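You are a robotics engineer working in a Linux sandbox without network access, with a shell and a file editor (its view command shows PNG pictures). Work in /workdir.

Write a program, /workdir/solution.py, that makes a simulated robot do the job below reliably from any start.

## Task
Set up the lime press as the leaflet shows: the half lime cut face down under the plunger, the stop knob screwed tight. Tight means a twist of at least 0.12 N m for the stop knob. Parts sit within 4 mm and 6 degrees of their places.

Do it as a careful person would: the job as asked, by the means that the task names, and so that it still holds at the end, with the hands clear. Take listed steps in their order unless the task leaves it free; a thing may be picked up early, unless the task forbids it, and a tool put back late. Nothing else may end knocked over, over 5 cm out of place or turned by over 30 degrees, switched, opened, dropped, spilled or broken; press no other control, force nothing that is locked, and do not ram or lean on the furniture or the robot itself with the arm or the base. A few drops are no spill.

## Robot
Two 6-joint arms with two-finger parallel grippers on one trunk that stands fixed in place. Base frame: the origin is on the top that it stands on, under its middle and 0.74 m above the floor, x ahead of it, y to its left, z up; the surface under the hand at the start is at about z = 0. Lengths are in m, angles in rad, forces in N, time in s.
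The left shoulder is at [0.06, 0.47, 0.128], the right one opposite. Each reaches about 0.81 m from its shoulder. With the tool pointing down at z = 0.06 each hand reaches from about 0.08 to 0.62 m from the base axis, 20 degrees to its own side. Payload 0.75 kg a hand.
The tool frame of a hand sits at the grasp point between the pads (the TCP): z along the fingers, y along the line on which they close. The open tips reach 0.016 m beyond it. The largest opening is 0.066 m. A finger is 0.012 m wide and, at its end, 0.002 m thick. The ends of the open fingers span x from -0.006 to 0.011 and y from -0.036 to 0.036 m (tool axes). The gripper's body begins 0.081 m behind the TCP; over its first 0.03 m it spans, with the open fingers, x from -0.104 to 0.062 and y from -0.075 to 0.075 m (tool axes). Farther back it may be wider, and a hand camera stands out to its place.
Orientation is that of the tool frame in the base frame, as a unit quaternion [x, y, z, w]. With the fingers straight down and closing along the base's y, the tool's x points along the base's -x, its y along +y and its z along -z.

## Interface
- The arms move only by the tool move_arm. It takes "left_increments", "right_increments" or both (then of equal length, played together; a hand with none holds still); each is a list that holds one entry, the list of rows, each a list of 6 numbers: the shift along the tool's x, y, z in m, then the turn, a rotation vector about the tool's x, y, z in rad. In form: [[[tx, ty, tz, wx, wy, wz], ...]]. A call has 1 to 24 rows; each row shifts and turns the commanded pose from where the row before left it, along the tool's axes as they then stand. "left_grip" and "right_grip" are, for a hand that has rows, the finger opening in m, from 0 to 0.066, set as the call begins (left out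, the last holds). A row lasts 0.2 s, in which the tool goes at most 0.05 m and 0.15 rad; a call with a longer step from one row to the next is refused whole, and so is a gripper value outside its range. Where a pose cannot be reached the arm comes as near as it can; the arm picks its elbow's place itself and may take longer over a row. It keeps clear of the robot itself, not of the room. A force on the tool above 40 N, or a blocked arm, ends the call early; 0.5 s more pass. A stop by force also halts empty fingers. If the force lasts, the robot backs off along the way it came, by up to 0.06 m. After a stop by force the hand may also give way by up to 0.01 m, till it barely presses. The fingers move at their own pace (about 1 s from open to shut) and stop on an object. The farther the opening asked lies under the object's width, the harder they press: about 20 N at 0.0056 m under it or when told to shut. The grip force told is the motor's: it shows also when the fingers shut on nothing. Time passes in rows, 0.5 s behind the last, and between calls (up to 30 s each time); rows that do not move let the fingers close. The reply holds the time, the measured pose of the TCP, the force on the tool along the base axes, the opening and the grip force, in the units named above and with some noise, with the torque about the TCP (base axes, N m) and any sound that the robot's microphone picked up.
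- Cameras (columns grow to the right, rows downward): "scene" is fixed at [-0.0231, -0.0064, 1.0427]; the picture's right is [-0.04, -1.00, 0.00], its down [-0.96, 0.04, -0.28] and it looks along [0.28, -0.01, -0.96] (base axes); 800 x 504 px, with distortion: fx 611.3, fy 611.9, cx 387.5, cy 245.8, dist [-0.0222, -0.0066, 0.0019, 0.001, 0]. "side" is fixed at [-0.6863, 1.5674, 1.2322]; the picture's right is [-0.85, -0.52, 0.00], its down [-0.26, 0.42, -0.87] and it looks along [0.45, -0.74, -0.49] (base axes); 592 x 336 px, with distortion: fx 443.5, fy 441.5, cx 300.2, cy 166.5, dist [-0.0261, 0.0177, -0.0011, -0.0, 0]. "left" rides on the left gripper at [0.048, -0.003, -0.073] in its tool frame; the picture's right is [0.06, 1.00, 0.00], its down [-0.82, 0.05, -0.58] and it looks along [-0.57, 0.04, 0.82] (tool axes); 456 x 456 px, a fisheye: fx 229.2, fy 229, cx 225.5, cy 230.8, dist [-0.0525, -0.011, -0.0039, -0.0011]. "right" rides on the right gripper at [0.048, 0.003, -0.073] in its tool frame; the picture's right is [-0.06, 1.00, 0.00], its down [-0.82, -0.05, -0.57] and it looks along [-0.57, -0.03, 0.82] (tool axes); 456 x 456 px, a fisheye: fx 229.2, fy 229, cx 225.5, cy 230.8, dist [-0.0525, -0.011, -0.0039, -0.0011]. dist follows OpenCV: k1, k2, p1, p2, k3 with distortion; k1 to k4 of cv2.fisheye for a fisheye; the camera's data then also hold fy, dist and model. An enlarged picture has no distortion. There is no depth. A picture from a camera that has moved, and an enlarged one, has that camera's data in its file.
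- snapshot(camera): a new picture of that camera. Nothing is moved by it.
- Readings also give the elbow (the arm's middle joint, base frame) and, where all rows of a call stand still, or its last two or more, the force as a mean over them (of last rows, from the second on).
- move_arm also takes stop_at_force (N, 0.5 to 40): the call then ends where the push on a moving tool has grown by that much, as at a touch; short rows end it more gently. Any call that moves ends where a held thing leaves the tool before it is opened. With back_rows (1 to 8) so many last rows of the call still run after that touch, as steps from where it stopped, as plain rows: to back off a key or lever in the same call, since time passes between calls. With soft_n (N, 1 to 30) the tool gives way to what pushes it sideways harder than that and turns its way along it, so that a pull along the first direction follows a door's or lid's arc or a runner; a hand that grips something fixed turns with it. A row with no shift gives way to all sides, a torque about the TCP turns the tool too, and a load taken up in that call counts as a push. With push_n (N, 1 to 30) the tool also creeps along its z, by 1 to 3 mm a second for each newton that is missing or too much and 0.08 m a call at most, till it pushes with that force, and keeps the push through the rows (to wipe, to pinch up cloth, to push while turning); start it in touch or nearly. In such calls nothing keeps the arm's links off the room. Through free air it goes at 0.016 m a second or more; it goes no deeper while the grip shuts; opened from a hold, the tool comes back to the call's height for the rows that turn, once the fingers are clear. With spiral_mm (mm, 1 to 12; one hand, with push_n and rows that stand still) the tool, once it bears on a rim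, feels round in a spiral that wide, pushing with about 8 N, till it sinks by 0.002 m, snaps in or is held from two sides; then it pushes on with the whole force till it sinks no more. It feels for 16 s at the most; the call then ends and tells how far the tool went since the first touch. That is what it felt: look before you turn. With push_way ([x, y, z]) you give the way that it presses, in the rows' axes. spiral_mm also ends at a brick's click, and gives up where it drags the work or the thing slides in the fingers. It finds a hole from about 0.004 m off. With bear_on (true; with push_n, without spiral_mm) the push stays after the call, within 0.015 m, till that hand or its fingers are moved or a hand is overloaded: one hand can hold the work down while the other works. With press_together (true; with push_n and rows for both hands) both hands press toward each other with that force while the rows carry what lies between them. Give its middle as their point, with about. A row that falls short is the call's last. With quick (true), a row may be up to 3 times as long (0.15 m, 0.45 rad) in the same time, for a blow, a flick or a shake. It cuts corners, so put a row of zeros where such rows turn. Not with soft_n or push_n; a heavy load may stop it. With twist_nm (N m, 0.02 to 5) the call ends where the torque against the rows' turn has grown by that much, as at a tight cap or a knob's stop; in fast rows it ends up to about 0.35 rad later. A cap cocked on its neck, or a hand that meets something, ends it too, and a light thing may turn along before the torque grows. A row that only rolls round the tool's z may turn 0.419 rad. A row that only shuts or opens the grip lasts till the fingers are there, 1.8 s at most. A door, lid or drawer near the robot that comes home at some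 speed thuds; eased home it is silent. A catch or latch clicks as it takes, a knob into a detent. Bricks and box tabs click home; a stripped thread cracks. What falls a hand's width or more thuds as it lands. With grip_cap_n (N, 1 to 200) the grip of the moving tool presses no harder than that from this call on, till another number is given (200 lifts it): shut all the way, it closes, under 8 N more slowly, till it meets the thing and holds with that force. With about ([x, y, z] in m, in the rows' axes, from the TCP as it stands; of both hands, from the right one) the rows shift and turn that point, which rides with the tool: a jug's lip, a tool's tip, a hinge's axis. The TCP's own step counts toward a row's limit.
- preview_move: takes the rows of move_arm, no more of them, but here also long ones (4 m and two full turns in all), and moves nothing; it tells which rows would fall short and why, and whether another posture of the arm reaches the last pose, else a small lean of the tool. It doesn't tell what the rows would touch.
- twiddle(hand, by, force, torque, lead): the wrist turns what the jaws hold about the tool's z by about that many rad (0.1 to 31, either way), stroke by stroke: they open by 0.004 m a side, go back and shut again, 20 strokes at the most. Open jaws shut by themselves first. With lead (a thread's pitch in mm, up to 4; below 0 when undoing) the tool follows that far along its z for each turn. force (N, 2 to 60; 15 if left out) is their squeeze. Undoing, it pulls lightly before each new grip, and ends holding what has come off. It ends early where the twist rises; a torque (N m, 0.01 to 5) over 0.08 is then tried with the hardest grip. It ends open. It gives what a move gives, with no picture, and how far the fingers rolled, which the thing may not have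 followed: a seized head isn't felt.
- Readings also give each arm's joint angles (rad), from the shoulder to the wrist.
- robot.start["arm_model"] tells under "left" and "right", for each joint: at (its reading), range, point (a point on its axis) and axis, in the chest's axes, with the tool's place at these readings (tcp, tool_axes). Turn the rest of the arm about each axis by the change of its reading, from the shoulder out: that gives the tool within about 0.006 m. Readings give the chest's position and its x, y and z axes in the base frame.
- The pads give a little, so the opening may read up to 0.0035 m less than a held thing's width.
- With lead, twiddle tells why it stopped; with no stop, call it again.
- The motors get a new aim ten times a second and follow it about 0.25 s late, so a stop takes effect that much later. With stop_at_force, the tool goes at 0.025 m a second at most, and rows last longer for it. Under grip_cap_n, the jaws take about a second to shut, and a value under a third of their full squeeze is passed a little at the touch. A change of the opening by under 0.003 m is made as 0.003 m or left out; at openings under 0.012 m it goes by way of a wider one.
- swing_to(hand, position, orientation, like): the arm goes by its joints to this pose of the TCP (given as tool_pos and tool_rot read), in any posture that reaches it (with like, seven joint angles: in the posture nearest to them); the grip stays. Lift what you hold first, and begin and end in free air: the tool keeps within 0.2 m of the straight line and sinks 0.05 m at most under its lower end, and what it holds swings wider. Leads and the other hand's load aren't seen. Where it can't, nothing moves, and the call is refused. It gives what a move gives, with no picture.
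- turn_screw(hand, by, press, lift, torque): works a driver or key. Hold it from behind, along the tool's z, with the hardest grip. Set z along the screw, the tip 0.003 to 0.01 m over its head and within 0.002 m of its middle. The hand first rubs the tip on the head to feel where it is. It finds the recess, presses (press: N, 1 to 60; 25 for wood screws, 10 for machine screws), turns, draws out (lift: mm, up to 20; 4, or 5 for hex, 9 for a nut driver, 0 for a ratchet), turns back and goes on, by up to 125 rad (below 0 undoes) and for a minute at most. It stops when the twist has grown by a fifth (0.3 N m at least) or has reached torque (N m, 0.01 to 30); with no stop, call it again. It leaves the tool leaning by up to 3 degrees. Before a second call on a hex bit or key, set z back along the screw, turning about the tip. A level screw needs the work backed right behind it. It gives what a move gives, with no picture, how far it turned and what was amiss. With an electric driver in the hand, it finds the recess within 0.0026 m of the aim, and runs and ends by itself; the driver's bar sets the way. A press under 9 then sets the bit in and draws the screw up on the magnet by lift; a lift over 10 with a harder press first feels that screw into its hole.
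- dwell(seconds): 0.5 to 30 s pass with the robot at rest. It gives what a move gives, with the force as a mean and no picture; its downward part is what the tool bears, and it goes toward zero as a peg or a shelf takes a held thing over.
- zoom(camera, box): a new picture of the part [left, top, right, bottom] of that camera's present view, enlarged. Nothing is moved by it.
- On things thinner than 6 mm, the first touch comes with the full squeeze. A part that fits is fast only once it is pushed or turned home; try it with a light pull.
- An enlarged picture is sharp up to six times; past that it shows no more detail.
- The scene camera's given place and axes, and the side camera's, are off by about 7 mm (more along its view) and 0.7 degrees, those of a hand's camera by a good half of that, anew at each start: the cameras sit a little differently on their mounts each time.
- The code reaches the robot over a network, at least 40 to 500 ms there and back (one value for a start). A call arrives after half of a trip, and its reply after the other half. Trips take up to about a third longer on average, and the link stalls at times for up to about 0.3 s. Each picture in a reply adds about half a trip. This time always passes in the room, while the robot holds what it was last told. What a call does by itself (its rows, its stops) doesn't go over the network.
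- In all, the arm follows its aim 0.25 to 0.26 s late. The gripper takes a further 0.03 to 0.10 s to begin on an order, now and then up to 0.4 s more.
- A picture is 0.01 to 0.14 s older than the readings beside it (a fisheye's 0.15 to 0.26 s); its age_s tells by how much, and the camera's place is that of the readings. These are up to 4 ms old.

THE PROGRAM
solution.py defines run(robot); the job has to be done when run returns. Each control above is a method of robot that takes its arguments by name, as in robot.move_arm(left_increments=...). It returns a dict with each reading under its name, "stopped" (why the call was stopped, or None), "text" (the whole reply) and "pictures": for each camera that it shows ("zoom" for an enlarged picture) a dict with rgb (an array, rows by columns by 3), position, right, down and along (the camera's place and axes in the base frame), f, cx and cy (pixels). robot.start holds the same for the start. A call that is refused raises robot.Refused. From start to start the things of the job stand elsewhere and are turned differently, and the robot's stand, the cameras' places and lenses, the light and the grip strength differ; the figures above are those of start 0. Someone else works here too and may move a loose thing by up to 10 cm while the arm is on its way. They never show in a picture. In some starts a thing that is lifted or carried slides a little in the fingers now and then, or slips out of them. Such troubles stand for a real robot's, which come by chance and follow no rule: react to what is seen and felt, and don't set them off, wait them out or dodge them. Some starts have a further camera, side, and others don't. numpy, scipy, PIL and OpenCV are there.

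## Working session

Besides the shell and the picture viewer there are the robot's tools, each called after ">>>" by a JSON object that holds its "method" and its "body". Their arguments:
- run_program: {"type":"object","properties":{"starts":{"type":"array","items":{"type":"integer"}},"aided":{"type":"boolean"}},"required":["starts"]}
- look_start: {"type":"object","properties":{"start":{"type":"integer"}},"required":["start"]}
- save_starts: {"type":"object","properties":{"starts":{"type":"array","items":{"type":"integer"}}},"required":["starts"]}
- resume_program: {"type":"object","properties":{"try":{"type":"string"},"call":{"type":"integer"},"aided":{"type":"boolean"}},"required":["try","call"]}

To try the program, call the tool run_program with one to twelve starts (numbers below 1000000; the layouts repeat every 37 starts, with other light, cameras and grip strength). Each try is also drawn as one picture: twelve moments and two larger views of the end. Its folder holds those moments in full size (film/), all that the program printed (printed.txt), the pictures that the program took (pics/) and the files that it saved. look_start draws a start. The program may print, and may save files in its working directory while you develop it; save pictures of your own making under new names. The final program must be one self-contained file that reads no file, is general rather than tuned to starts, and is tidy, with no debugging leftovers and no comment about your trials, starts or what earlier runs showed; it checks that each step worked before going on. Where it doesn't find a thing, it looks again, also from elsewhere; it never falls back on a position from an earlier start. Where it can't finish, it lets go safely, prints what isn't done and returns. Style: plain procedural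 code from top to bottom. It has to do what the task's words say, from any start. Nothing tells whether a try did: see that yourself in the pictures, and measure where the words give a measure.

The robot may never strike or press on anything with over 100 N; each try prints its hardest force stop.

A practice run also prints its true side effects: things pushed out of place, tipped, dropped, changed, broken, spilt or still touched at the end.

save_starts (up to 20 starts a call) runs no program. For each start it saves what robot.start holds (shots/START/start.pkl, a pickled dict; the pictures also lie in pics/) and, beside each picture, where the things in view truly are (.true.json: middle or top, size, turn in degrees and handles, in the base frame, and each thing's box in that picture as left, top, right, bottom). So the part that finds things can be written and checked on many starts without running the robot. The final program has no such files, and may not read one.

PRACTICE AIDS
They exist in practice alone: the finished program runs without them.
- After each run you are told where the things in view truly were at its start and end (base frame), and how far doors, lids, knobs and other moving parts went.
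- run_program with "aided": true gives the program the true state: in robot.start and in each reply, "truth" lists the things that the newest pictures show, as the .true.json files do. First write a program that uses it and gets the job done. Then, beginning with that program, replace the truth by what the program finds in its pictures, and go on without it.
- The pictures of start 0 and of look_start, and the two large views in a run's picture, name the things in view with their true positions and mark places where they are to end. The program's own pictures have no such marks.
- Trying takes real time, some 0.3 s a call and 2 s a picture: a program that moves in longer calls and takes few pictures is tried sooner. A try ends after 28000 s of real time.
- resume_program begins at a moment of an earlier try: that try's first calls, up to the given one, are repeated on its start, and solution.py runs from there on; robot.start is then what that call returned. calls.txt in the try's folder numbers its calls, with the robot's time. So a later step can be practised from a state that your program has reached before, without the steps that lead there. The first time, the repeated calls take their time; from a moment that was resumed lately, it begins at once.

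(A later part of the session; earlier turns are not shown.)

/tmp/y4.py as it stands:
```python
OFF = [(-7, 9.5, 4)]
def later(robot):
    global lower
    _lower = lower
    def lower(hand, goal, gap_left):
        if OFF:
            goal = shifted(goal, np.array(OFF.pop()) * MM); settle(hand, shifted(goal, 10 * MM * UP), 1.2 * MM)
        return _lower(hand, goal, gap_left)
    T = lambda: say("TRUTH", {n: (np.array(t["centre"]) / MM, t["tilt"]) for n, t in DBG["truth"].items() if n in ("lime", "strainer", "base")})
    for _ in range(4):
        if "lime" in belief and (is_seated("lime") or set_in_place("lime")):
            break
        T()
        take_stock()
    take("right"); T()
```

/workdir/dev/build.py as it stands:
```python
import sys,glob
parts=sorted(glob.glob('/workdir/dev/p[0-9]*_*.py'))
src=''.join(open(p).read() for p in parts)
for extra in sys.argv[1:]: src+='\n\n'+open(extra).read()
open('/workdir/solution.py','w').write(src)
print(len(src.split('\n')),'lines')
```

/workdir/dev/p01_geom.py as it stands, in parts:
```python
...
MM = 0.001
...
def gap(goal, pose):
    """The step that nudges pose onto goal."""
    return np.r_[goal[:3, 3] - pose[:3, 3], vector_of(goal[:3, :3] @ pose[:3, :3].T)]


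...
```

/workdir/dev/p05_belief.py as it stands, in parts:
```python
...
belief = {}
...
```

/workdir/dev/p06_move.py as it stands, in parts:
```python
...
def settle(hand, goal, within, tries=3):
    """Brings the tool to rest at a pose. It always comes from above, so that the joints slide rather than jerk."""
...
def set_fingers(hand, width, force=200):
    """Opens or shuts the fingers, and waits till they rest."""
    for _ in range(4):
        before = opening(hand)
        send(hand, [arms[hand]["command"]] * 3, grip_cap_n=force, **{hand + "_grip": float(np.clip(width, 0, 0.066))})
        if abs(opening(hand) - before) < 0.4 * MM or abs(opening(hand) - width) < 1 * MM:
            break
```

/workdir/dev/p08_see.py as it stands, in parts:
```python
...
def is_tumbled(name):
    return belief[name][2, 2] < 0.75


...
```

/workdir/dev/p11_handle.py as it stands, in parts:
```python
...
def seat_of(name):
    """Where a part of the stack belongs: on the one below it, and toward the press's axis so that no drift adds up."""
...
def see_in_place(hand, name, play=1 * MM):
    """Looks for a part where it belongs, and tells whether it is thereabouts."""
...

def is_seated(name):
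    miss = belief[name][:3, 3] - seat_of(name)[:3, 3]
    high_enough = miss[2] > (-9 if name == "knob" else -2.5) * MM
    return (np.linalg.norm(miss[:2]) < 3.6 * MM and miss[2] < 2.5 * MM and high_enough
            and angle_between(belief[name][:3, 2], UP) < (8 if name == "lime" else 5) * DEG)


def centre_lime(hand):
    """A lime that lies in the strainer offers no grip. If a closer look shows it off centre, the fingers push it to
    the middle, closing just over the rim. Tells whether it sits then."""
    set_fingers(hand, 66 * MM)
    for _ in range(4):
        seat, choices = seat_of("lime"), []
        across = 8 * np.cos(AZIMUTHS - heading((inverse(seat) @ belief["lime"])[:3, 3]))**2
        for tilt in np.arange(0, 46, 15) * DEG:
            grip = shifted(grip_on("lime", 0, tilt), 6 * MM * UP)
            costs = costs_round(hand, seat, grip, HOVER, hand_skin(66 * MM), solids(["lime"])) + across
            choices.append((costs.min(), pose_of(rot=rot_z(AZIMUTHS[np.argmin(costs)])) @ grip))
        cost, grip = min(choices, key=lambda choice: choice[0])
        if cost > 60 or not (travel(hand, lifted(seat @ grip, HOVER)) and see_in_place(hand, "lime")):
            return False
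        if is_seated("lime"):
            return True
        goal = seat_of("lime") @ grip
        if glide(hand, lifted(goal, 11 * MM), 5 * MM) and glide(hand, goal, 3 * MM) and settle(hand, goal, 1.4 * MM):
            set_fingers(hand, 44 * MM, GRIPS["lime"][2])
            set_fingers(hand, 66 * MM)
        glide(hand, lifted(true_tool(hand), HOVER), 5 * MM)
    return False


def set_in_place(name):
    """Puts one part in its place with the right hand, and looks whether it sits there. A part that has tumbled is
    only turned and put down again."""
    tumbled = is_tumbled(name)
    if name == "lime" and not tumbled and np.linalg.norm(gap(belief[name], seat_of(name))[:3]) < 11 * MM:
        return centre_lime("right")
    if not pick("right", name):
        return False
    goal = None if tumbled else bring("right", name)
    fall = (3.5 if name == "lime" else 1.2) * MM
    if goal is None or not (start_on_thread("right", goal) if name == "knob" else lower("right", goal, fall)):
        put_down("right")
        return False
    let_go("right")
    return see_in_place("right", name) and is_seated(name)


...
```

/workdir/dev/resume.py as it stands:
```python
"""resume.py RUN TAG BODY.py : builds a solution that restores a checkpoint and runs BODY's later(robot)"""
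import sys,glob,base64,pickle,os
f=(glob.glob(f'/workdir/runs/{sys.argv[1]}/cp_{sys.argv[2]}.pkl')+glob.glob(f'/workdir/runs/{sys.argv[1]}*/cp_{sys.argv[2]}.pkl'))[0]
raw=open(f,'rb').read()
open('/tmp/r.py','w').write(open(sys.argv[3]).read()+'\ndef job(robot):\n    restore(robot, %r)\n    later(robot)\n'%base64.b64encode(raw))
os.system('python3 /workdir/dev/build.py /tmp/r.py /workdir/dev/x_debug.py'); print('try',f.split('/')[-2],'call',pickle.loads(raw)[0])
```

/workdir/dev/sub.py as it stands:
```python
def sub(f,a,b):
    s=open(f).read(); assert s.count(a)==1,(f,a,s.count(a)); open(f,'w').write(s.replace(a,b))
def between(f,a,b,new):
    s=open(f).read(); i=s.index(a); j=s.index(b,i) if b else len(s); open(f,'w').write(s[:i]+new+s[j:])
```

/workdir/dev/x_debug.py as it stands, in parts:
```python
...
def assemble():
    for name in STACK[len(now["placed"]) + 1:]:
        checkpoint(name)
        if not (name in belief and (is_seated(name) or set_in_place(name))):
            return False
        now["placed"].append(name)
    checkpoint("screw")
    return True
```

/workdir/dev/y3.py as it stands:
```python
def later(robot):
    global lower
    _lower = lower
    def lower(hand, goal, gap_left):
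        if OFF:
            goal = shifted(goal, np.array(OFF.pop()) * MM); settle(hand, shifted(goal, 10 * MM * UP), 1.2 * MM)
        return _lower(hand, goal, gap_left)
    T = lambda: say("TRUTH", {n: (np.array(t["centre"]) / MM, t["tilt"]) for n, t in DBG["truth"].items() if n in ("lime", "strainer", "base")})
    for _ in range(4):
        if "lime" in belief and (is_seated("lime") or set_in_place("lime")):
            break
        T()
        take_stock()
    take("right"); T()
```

```bash
cd /workdir/dev; python3 - <<'E'
from sub import *
sub('p11_handle.py','def is_seated(name):','def is_seated(name, aside=3.6 * MM):')
sub('p11_handle.py','np.linalg.norm(miss[:2]) < 3.6 * MM and','np.linalg.norm(miss[:2]) < aside and')
sub('p11_handle.py','''def centre_lime(hand):
''','''def lies_in_strainer(name):
    return name == "lime" and not is_tumbled(name) and np.linalg.norm(gap(belief[name], seat_of(name))[:3]) < 11 * MM


def centre_lime(hand):
''')
sub('p11_handle.py','''    for _ in range(4):
        seat, choices = seat_of("lime"), []
''','''    for aside in np.array([2, 2.4, 3, 3.6]) * MM:
        seat, choices = seat_of("lime"), []
''')
sub('p11_handle.py','''        if is_seated("lime"):
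''','''        if is_seated("lime", aside):
''')
sub('p11_handle.py','''and settle(hand, goal, 1.4 * MM):
            set_fingers(hand, 44 * MM,''','''and settle(hand, goal, 1 * MM):
            set_fingers(hand, 42.5 * MM,''')
sub('p11_handle.py','''    if name == "lime" and not tumbled and np.linalg.norm(gap(belief[name], seat_of(name))[:3]) < 11 * MM:
        return centre_lime("right")
''','''    if lies_in_strainer(name):
        return centre_lime("right")
    if is_seated(name):
        return True
''')
sub('p11_handle.py','''    return see_in_place("right", name) and is_seated(name)
''','''    if not see_in_place("right", name):
        return False
    if lies_in_strainer(name):
        return is_seated(name, 2 * MM) or centre_lime("right")
    return is_seated(name)
''')
for f in ('p13_run.py','x_debug.py'):
    sub(f,'(name in belief and (is_seated(name) or set_in_place(name)))','(name in belief and set_in_place(name))')
sub('y3.py','(is_seated("lime") or set_in_place("lime"))','set_in_place("lime")')
sub('y3.py','''    for _ in range(4):''','''    global centre_lime
    _centre = centre_lime
    def centre_lime(hand):
        T(); return _centre(hand)
    for _ in range(4):''')
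E
(echo "OFF = [(0, -3, 0)]"; cat y3.py) > /tmp/y4.py; python3 resume.py 048_start372 lime /tmp/y4.py
```

```text
1930 lines
try 048_start372 call 105
```

>>> {"method": "resume_program", "body": {"try": "048_start372", "call": 105, "aided": true}}

```text
start 372: the program ran to its end; ended at 304 s after 39 calls; force stops 0; side effects: none; picture: runs/060_start372/film.png
truly, at the start (base frame, m): lime press base middle [0.334, 0.015, 0.092], turned 38.0 degrees; juice glass middle [0.211, -0.333, 0.03], turned 121.0 degrees; drip collar middle [0.249, -0.478, 0.011], turned -99.0 degrees; pip strainer middle [0.458, -0.263, 0.019], turned -169.0 degrees; half lime middle [0.265, -0.206, 0.023], turned -161.0 degrees; plunger bar middle [0.481, -0.397, 0.032], turned 88.0 degrees; stop knob middle [0.305, -0.329, 0.024], turned 142.0 degrees; press board middle [0.354, -0.283, 0.005], turned -92.0 degrees
truly, at the end (base frame, m): lime press base middle [0.334, 0.015, 0.092], turned 38.0 degrees; juice glass middle [0.334, 0.014, 0.048], turned -58.0 degrees; drip collar middle [0.334, 0.015, 0.082], turned -163.0 degrees; pip strainer middle [0.334, 0.015, 0.095], turned 169.0 degrees; half lime middle [0.333, 0.013, 0.113], turned 126.0 degrees; plunger bar middle [0.481, -0.397, 0.032], turned 88.0 degrees; stop knob middle [0.305, -0.329, 0.024], turned 142.0 degrees; lime press leaflet middle [0.6, 0.026, 0.133], turned -90.0 degrees; press board middle [0.354, -0.283, 0.005], turned -92.0 degrees
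```

```bash
cd /workdir/dev; ./N 060; (echo "OFF = [(2.2, 2.4, 0)]"; cat y3.py) > /tmp/y4.py; python3 resume.py 048_start397 lime /tmp/y4.py
```

```text
 303.2 TRUTH {base: [334., 15., 92.], 0, strainer: [334., 15., 95.], 0, lime: [333., 13., 113.], 0}
1930 lines
try 048_start397 call 112
```

>>> {"method": "resume_program", "body": {"try": "048_start397", "call": 112, "aided": true}}

```text
start 397: the program ran to its end; ended at 542 s after 89 calls; force stops 0; side effects: none; picture: runs/061_start397/film.png
truly, at the start (base frame, m): lime press base middle [0.159, 0.075, 0.092], turned -55.0 degrees; juice glass middle [0.149, -0.186, 0.04], turned -16.0 degrees; drip collar middle [0.156, -0.367, 0.011], turned 81.0 degrees; pip strainer middle [0.268, -0.303, 0.019], turned 34.0 degrees; half lime middle [0.336, -0.02, 0.013], turned -86.0 degrees; plunger bar middle [0.3, -0.098, 0.042], turned -180.0 degrees; stop knob middle [0.221, -0.166, 0.024], turned -36.0 degrees; lime press leaflet middle [0.488, 0.158, 0.133], turned -86.0 degrees; press board middle [0.234, -0.197, 0.005], turned -90.0 degrees
truly, at the end (base frame, m): lime press base middle [0.159, 0.075, 0.092], turned -55.0 degrees; juice glass middle [0.158, 0.076, 0.048], turned 50.0 degrees; drip collar middle [0.157, 0.076, 0.082], turned -123.0 degrees; pip strainer middle [0.157, 0.075, 0.095], turned -149.0 degrees; half lime middle [0.158, 0.075, 0.113], turned 15.0 degrees; plunger bar middle [0.3, -0.098, 0.042], turned -180.0 degrees; stop knob middle [0.221, -0.166, 0.024], turned -36.0 degrees; press board middle [0.234, -0.197, 0.005], turned -90.0 degrees; lime press leaflet middle [0.488, 0.158, 0.133], turned -86.0 degrees
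```

```bash
cd /workdir/dev; ./N 061; (echo "OFF = [(-0.8, 3.2, 0)]"; cat y3.py) > /tmp/y4.py; python3 resume.py 050_start474 lime /tmp/y4.py
```

```text
 348.5 TRUTH {base: [159., 75., 92.], 0, strainer: [158., 75., 95.], 0, lime: [336., -20., 13.], 0}
 409.2 c38 study lime True tilt 7 / 0 
 409.2 c38 is_seated lime False miss [179.1 -95.3 -98.2] tilt 0.1 
 412.9 c39 set_fingers right 65.0 -> 65.5 F 0.1 
 442.9 c48 settle right True miss [1.3 0.2 0.6] [ 0. -0.1 -0. ] at [332. -17.1 53.7] F [0.3, 1.7, 3.0] 
 446.9 c50 settle right True miss [-0.8 0.5 0.9] [ 0. -0. -0.2] at [334.1 -17.4 18.3] F [-0.9, 1.8, 2.8] 
 452.9 c52 set_fingers right 0.0 -> 42.6 F 4.6 
 455.6 c55 pick right lime True 6s
 481.4 c62 settle right True miss [ 1.3 -0.3 0.9] [ 0.2 -0.1 -0.2] at [154.3 74.8 128. ] F [0.5, -0.7, 2.5] 
 486.0 c65 settle right True miss [-0.7 -0.5 0.6] [-0.1 0.3 0.1] at [158.6 77.2 126.5] F [-0.2, 0.7, 3.0] 
 489.1 c67 set_fingers right 54.0 -> 54.3 F 0.2 
 491.8 c69 is_seated lime False miss [2.4 3.5 3.1] tilt 1.9 
 491.8 TRUTH {base: [159., 75., 92.], 0, strainer: [158., 75., 95.], 0, lime: [160., 78., 115.], 6}
 494.7 c70 set_fingers right 66.0 -> 65.9 F 0.1 
 507.5 c73 is_seated lime False miss [2.2 3.8 2.5] tilt 1.1 
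 520.6 c78 settle right False miss [ 1.7 -0.7 -4.6] [-0.1 -0.2 -0.3] at [156.6 76.4 128.8] F [1.3, 3.9, 2.2] 
 525.1 c81 is_seated lime False miss [2.3 3.9 2.4] tilt 1.1 
 530.3 c83 settle right True miss [ 0.5 -0.7 0.4] [-0.2 0.2 -0.1] at [157.6 76.1 123.9] F [4.0, 15.5, 0.5] 
 533.2 c84 set_fingers right 42.5 -> 42.2 F 0.0 
 536.1 c85 set_fingers right 66.0 -> 65.9 F 0.1 
 540.5 c88 is_seated lime True miss [-0.3 -0.6 1.2] tilt 0.6 
 540.5 c88 centre_lime right True 4s
 540.5 TRUTH {base: [159., 75., 92.], 0, strainer: [157., 75., 95.], 0, lime: [158., 75., 113.], 0}
1930 lines
try 050_start474 call 98
```

>>> {"method": "resume_program", "body": {"try": "050_start474", "call": 98, "aided": true}}

```text
start 474: the program ran to its end; ended at 456 s after 89 calls; force stops 0; side effects: none; picture: runs/062_start474/film.png
truly, at the start (base frame, m): lime press base middle [0.215, 0.1, 0.092], turned 105.0 degrees; juice glass middle [0.281, -0.338, 0.03], turned -57.0 degrees; drip collar middle [0.224, -0.054, 0.021], turned 26.0 degrees; pip strainer middle [0.137, -0.184, 0.016], turned 1.0 degrees; half lime middle [0.178, -0.387, 0.013], turned 177.0 degrees; plunger bar middle [0.404, -0.128, 0.038], turned 180.0 degrees; stop knob middle [0.252, -0.173, 0.024], turned 61.0 degrees; press board middle [0.257, -0.178, 0.005], turned -90.0 degrees; lime press leaflet middle [0.506, 0.152, 0.133], turned -87.0 degrees
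truly, at the end (base frame, m): lime press base middle [0.215, 0.1, 0.092], turned 105.0 degrees; juice glass middle [0.215, 0.101, 0.048], turned 37.0 degrees; drip collar middle [0.215, 0.101, 0.082], turned 11.0 degrees; pip strainer middle [0.215, 0.1, 0.095], turned 83.0 degrees; half lime middle [0.216, 0.1, 0.113], turned -70.0 degrees; plunger bar middle [0.404, -0.127, 0.038], turned 180.0 degrees; stop knob middle [0.252, -0.173, 0.024], turned 61.0 degrees; lime press leaflet middle [0.506, 0.152, 0.133], turned -87.0 degrees; press board middle [0.257, -0.178, 0.005], turned -90.0 degrees
```

```bash
cd /workdir/dev; ./N 062
```

```text
 271.4 TRUTH {base: [215., 100., 92.], 0, strainer: [215., 100., 95.], 0, lime: [ 179., -328., 18.], 14}
 316.4 c38 study lime True tilt 13 / 14 
 316.4 c38 is_seated lime False miss [ -32.6 -431.2 -93.1] tilt 13.1 
 318.8 c39 set_fingers right 65.0 -> 65.0 F 0.2 
 349.4 c48 settle right True miss [-0.6 1.5 1. ] [ 0.1 -0.7 1.4] at [ 178.8 -320.1 59.7] F [1.1, 1.4, 3.8] 
 353.6 c50 settle right True miss [-0.5 -0.3 -0.2] [0.3 0.1 0. ] at [ 178.6 -318.3 25.9] F [1.7, 1.5, 3.0] 
 358.1 c52 set_fingers right 0.0 -> 42.1 F 4.1 
 360.6 c55 pick right lime True 6s
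 382.4 c62 settle right True miss [-0.7 0.7 1.5] [ 0.1 -0.1 0.2] at [202.5 100. 129.5] F [0.0, 0.3, 2.8] 
 386.3 c65 settle right True miss [-0.7 0.2 1.4] [0. 0.2 0.2] at [205.3 101.6 128.1] F [-0.6, 1.5, 3.9] 
 395.1 c70 settle right True miss [0.9 0.1 1.5] [-0. -0.2 -0.1] at [202.9 105. 125.9] F [0.3, 2.1, 3.0] 
 398.2 c72 set_fingers right 54.0 -> 54.2 F 0.0 
 400.5 c74 is_seated lime False miss [0.2 3.1 3.1] tilt 3.3 
 400.5 TRUTH {base: [215., 100., 92.], 0, strainer: [215., 100., 95.], 0, lime: [216., 103., 114.], 5}
 402.9 c75 set_fingers right 66.0 -> 66.1 F 0.0 
 414.5 c77 is_seated lime False miss [1.8 3.5 2.5] tilt 3.0 
 421.4 c80 settle right True miss [ 0. 0.6 -0.3] [-0.1 0.2 -0.1] at [203.5 103.6 124.2] F [-0.3, 0.7, 2.3] 
 424.3 c81 set_fingers right 42.5 -> 42.1 F 0.5 
 426.6 c82 set_fingers right 66.0 -> 66.1 F 0.1 
 455.3 c88 is_seated lime True miss [ 1.2 -0.8 1.3] tilt 0.8 
 455.3 c88 centre_lime right True 14s
 455.3 TRUTH {base: [215., 100., 92.], 0, strainer: [215., 100., 95.], 0, lime: [216., 100., 113.], 0}
```

```bash
cd /workdir/dev; python3 build.py; cp ../solution.py clean_v4.py; wc ../solution.py; awk 'length>120' ../solution.py | wc -l; grep -nE 'open\(|pickle|truth|DBG' ../solution.py; python3 -m pyflakes ../solution.py 2>&1 | head; diff clean_v3.py clean_v4.py
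```

```text
1787 lines
 1786 11371 84697 ../solution.py
0
python3.13: No module named pyflakes
1517c1517
< def is_seated(name):
---
> def is_seated(name, aside=3.6 * MM):
1520c1520
<     return (np.linalg.norm(miss[:2]) < 3.6 * MM and miss[2] < 2.5 * MM and high_enough
---
>     return (np.linalg.norm(miss[:2]) < aside and miss[2] < 2.5 * MM and high_enough
1523a1524,1527
> def lies_in_strainer(name):
>     return name == "lime" and not is_tumbled(name) and np.linalg.norm(gap(belief[name], seat_of(name))[:3]) < 11 * MM
> 
> 
1528c1532
<     for _ in range(4):
---
>     for aside in np.array([2, 2.4, 3, 3.6]) * MM:
1538c1542
<         if is_seated("lime"):
---
>         if is_seated("lime", aside):
1541,1542c1545,1546
<         if glide(hand, lifted(goal, 11 * MM), 5 * MM) and glide(hand, goal, 3 * MM) and settle(hand, goal, 1.4 * MM):
<             set_fingers(hand, 44 * MM, GRIPS["lime"][2])
---
>         if glide(hand, lifted(goal, 11 * MM), 5 * MM) and glide(hand, goal, 3 * MM) and settle(hand, goal, 1 * MM):
>             set_fingers(hand, 42.5 * MM, GRIPS["lime"][2])
1552c1556
<     if name == "lime" and not tumbled and np.linalg.norm(gap(belief[name], seat_of(name))[:3]) < 11 * MM:
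---
>     if lies_in_strainer(name):
1553a1558,1559
>     if is_seated(name):
>         return True
1562c1568,1572
<     return see_in_place("right", name) and is_seated(name)
---
>     if not see_in_place("right", name):
>         return False
>     if lies_in_strainer(name):
>         return is_seated(name, 2 * MM) or centre_lime("right")
>     return is_seated(name)
1750c1760
<         if not (name in belief and (is_seated(name) or set_in_place(name))):
---
>         if not (name in belief and set_in_place(name)):
```

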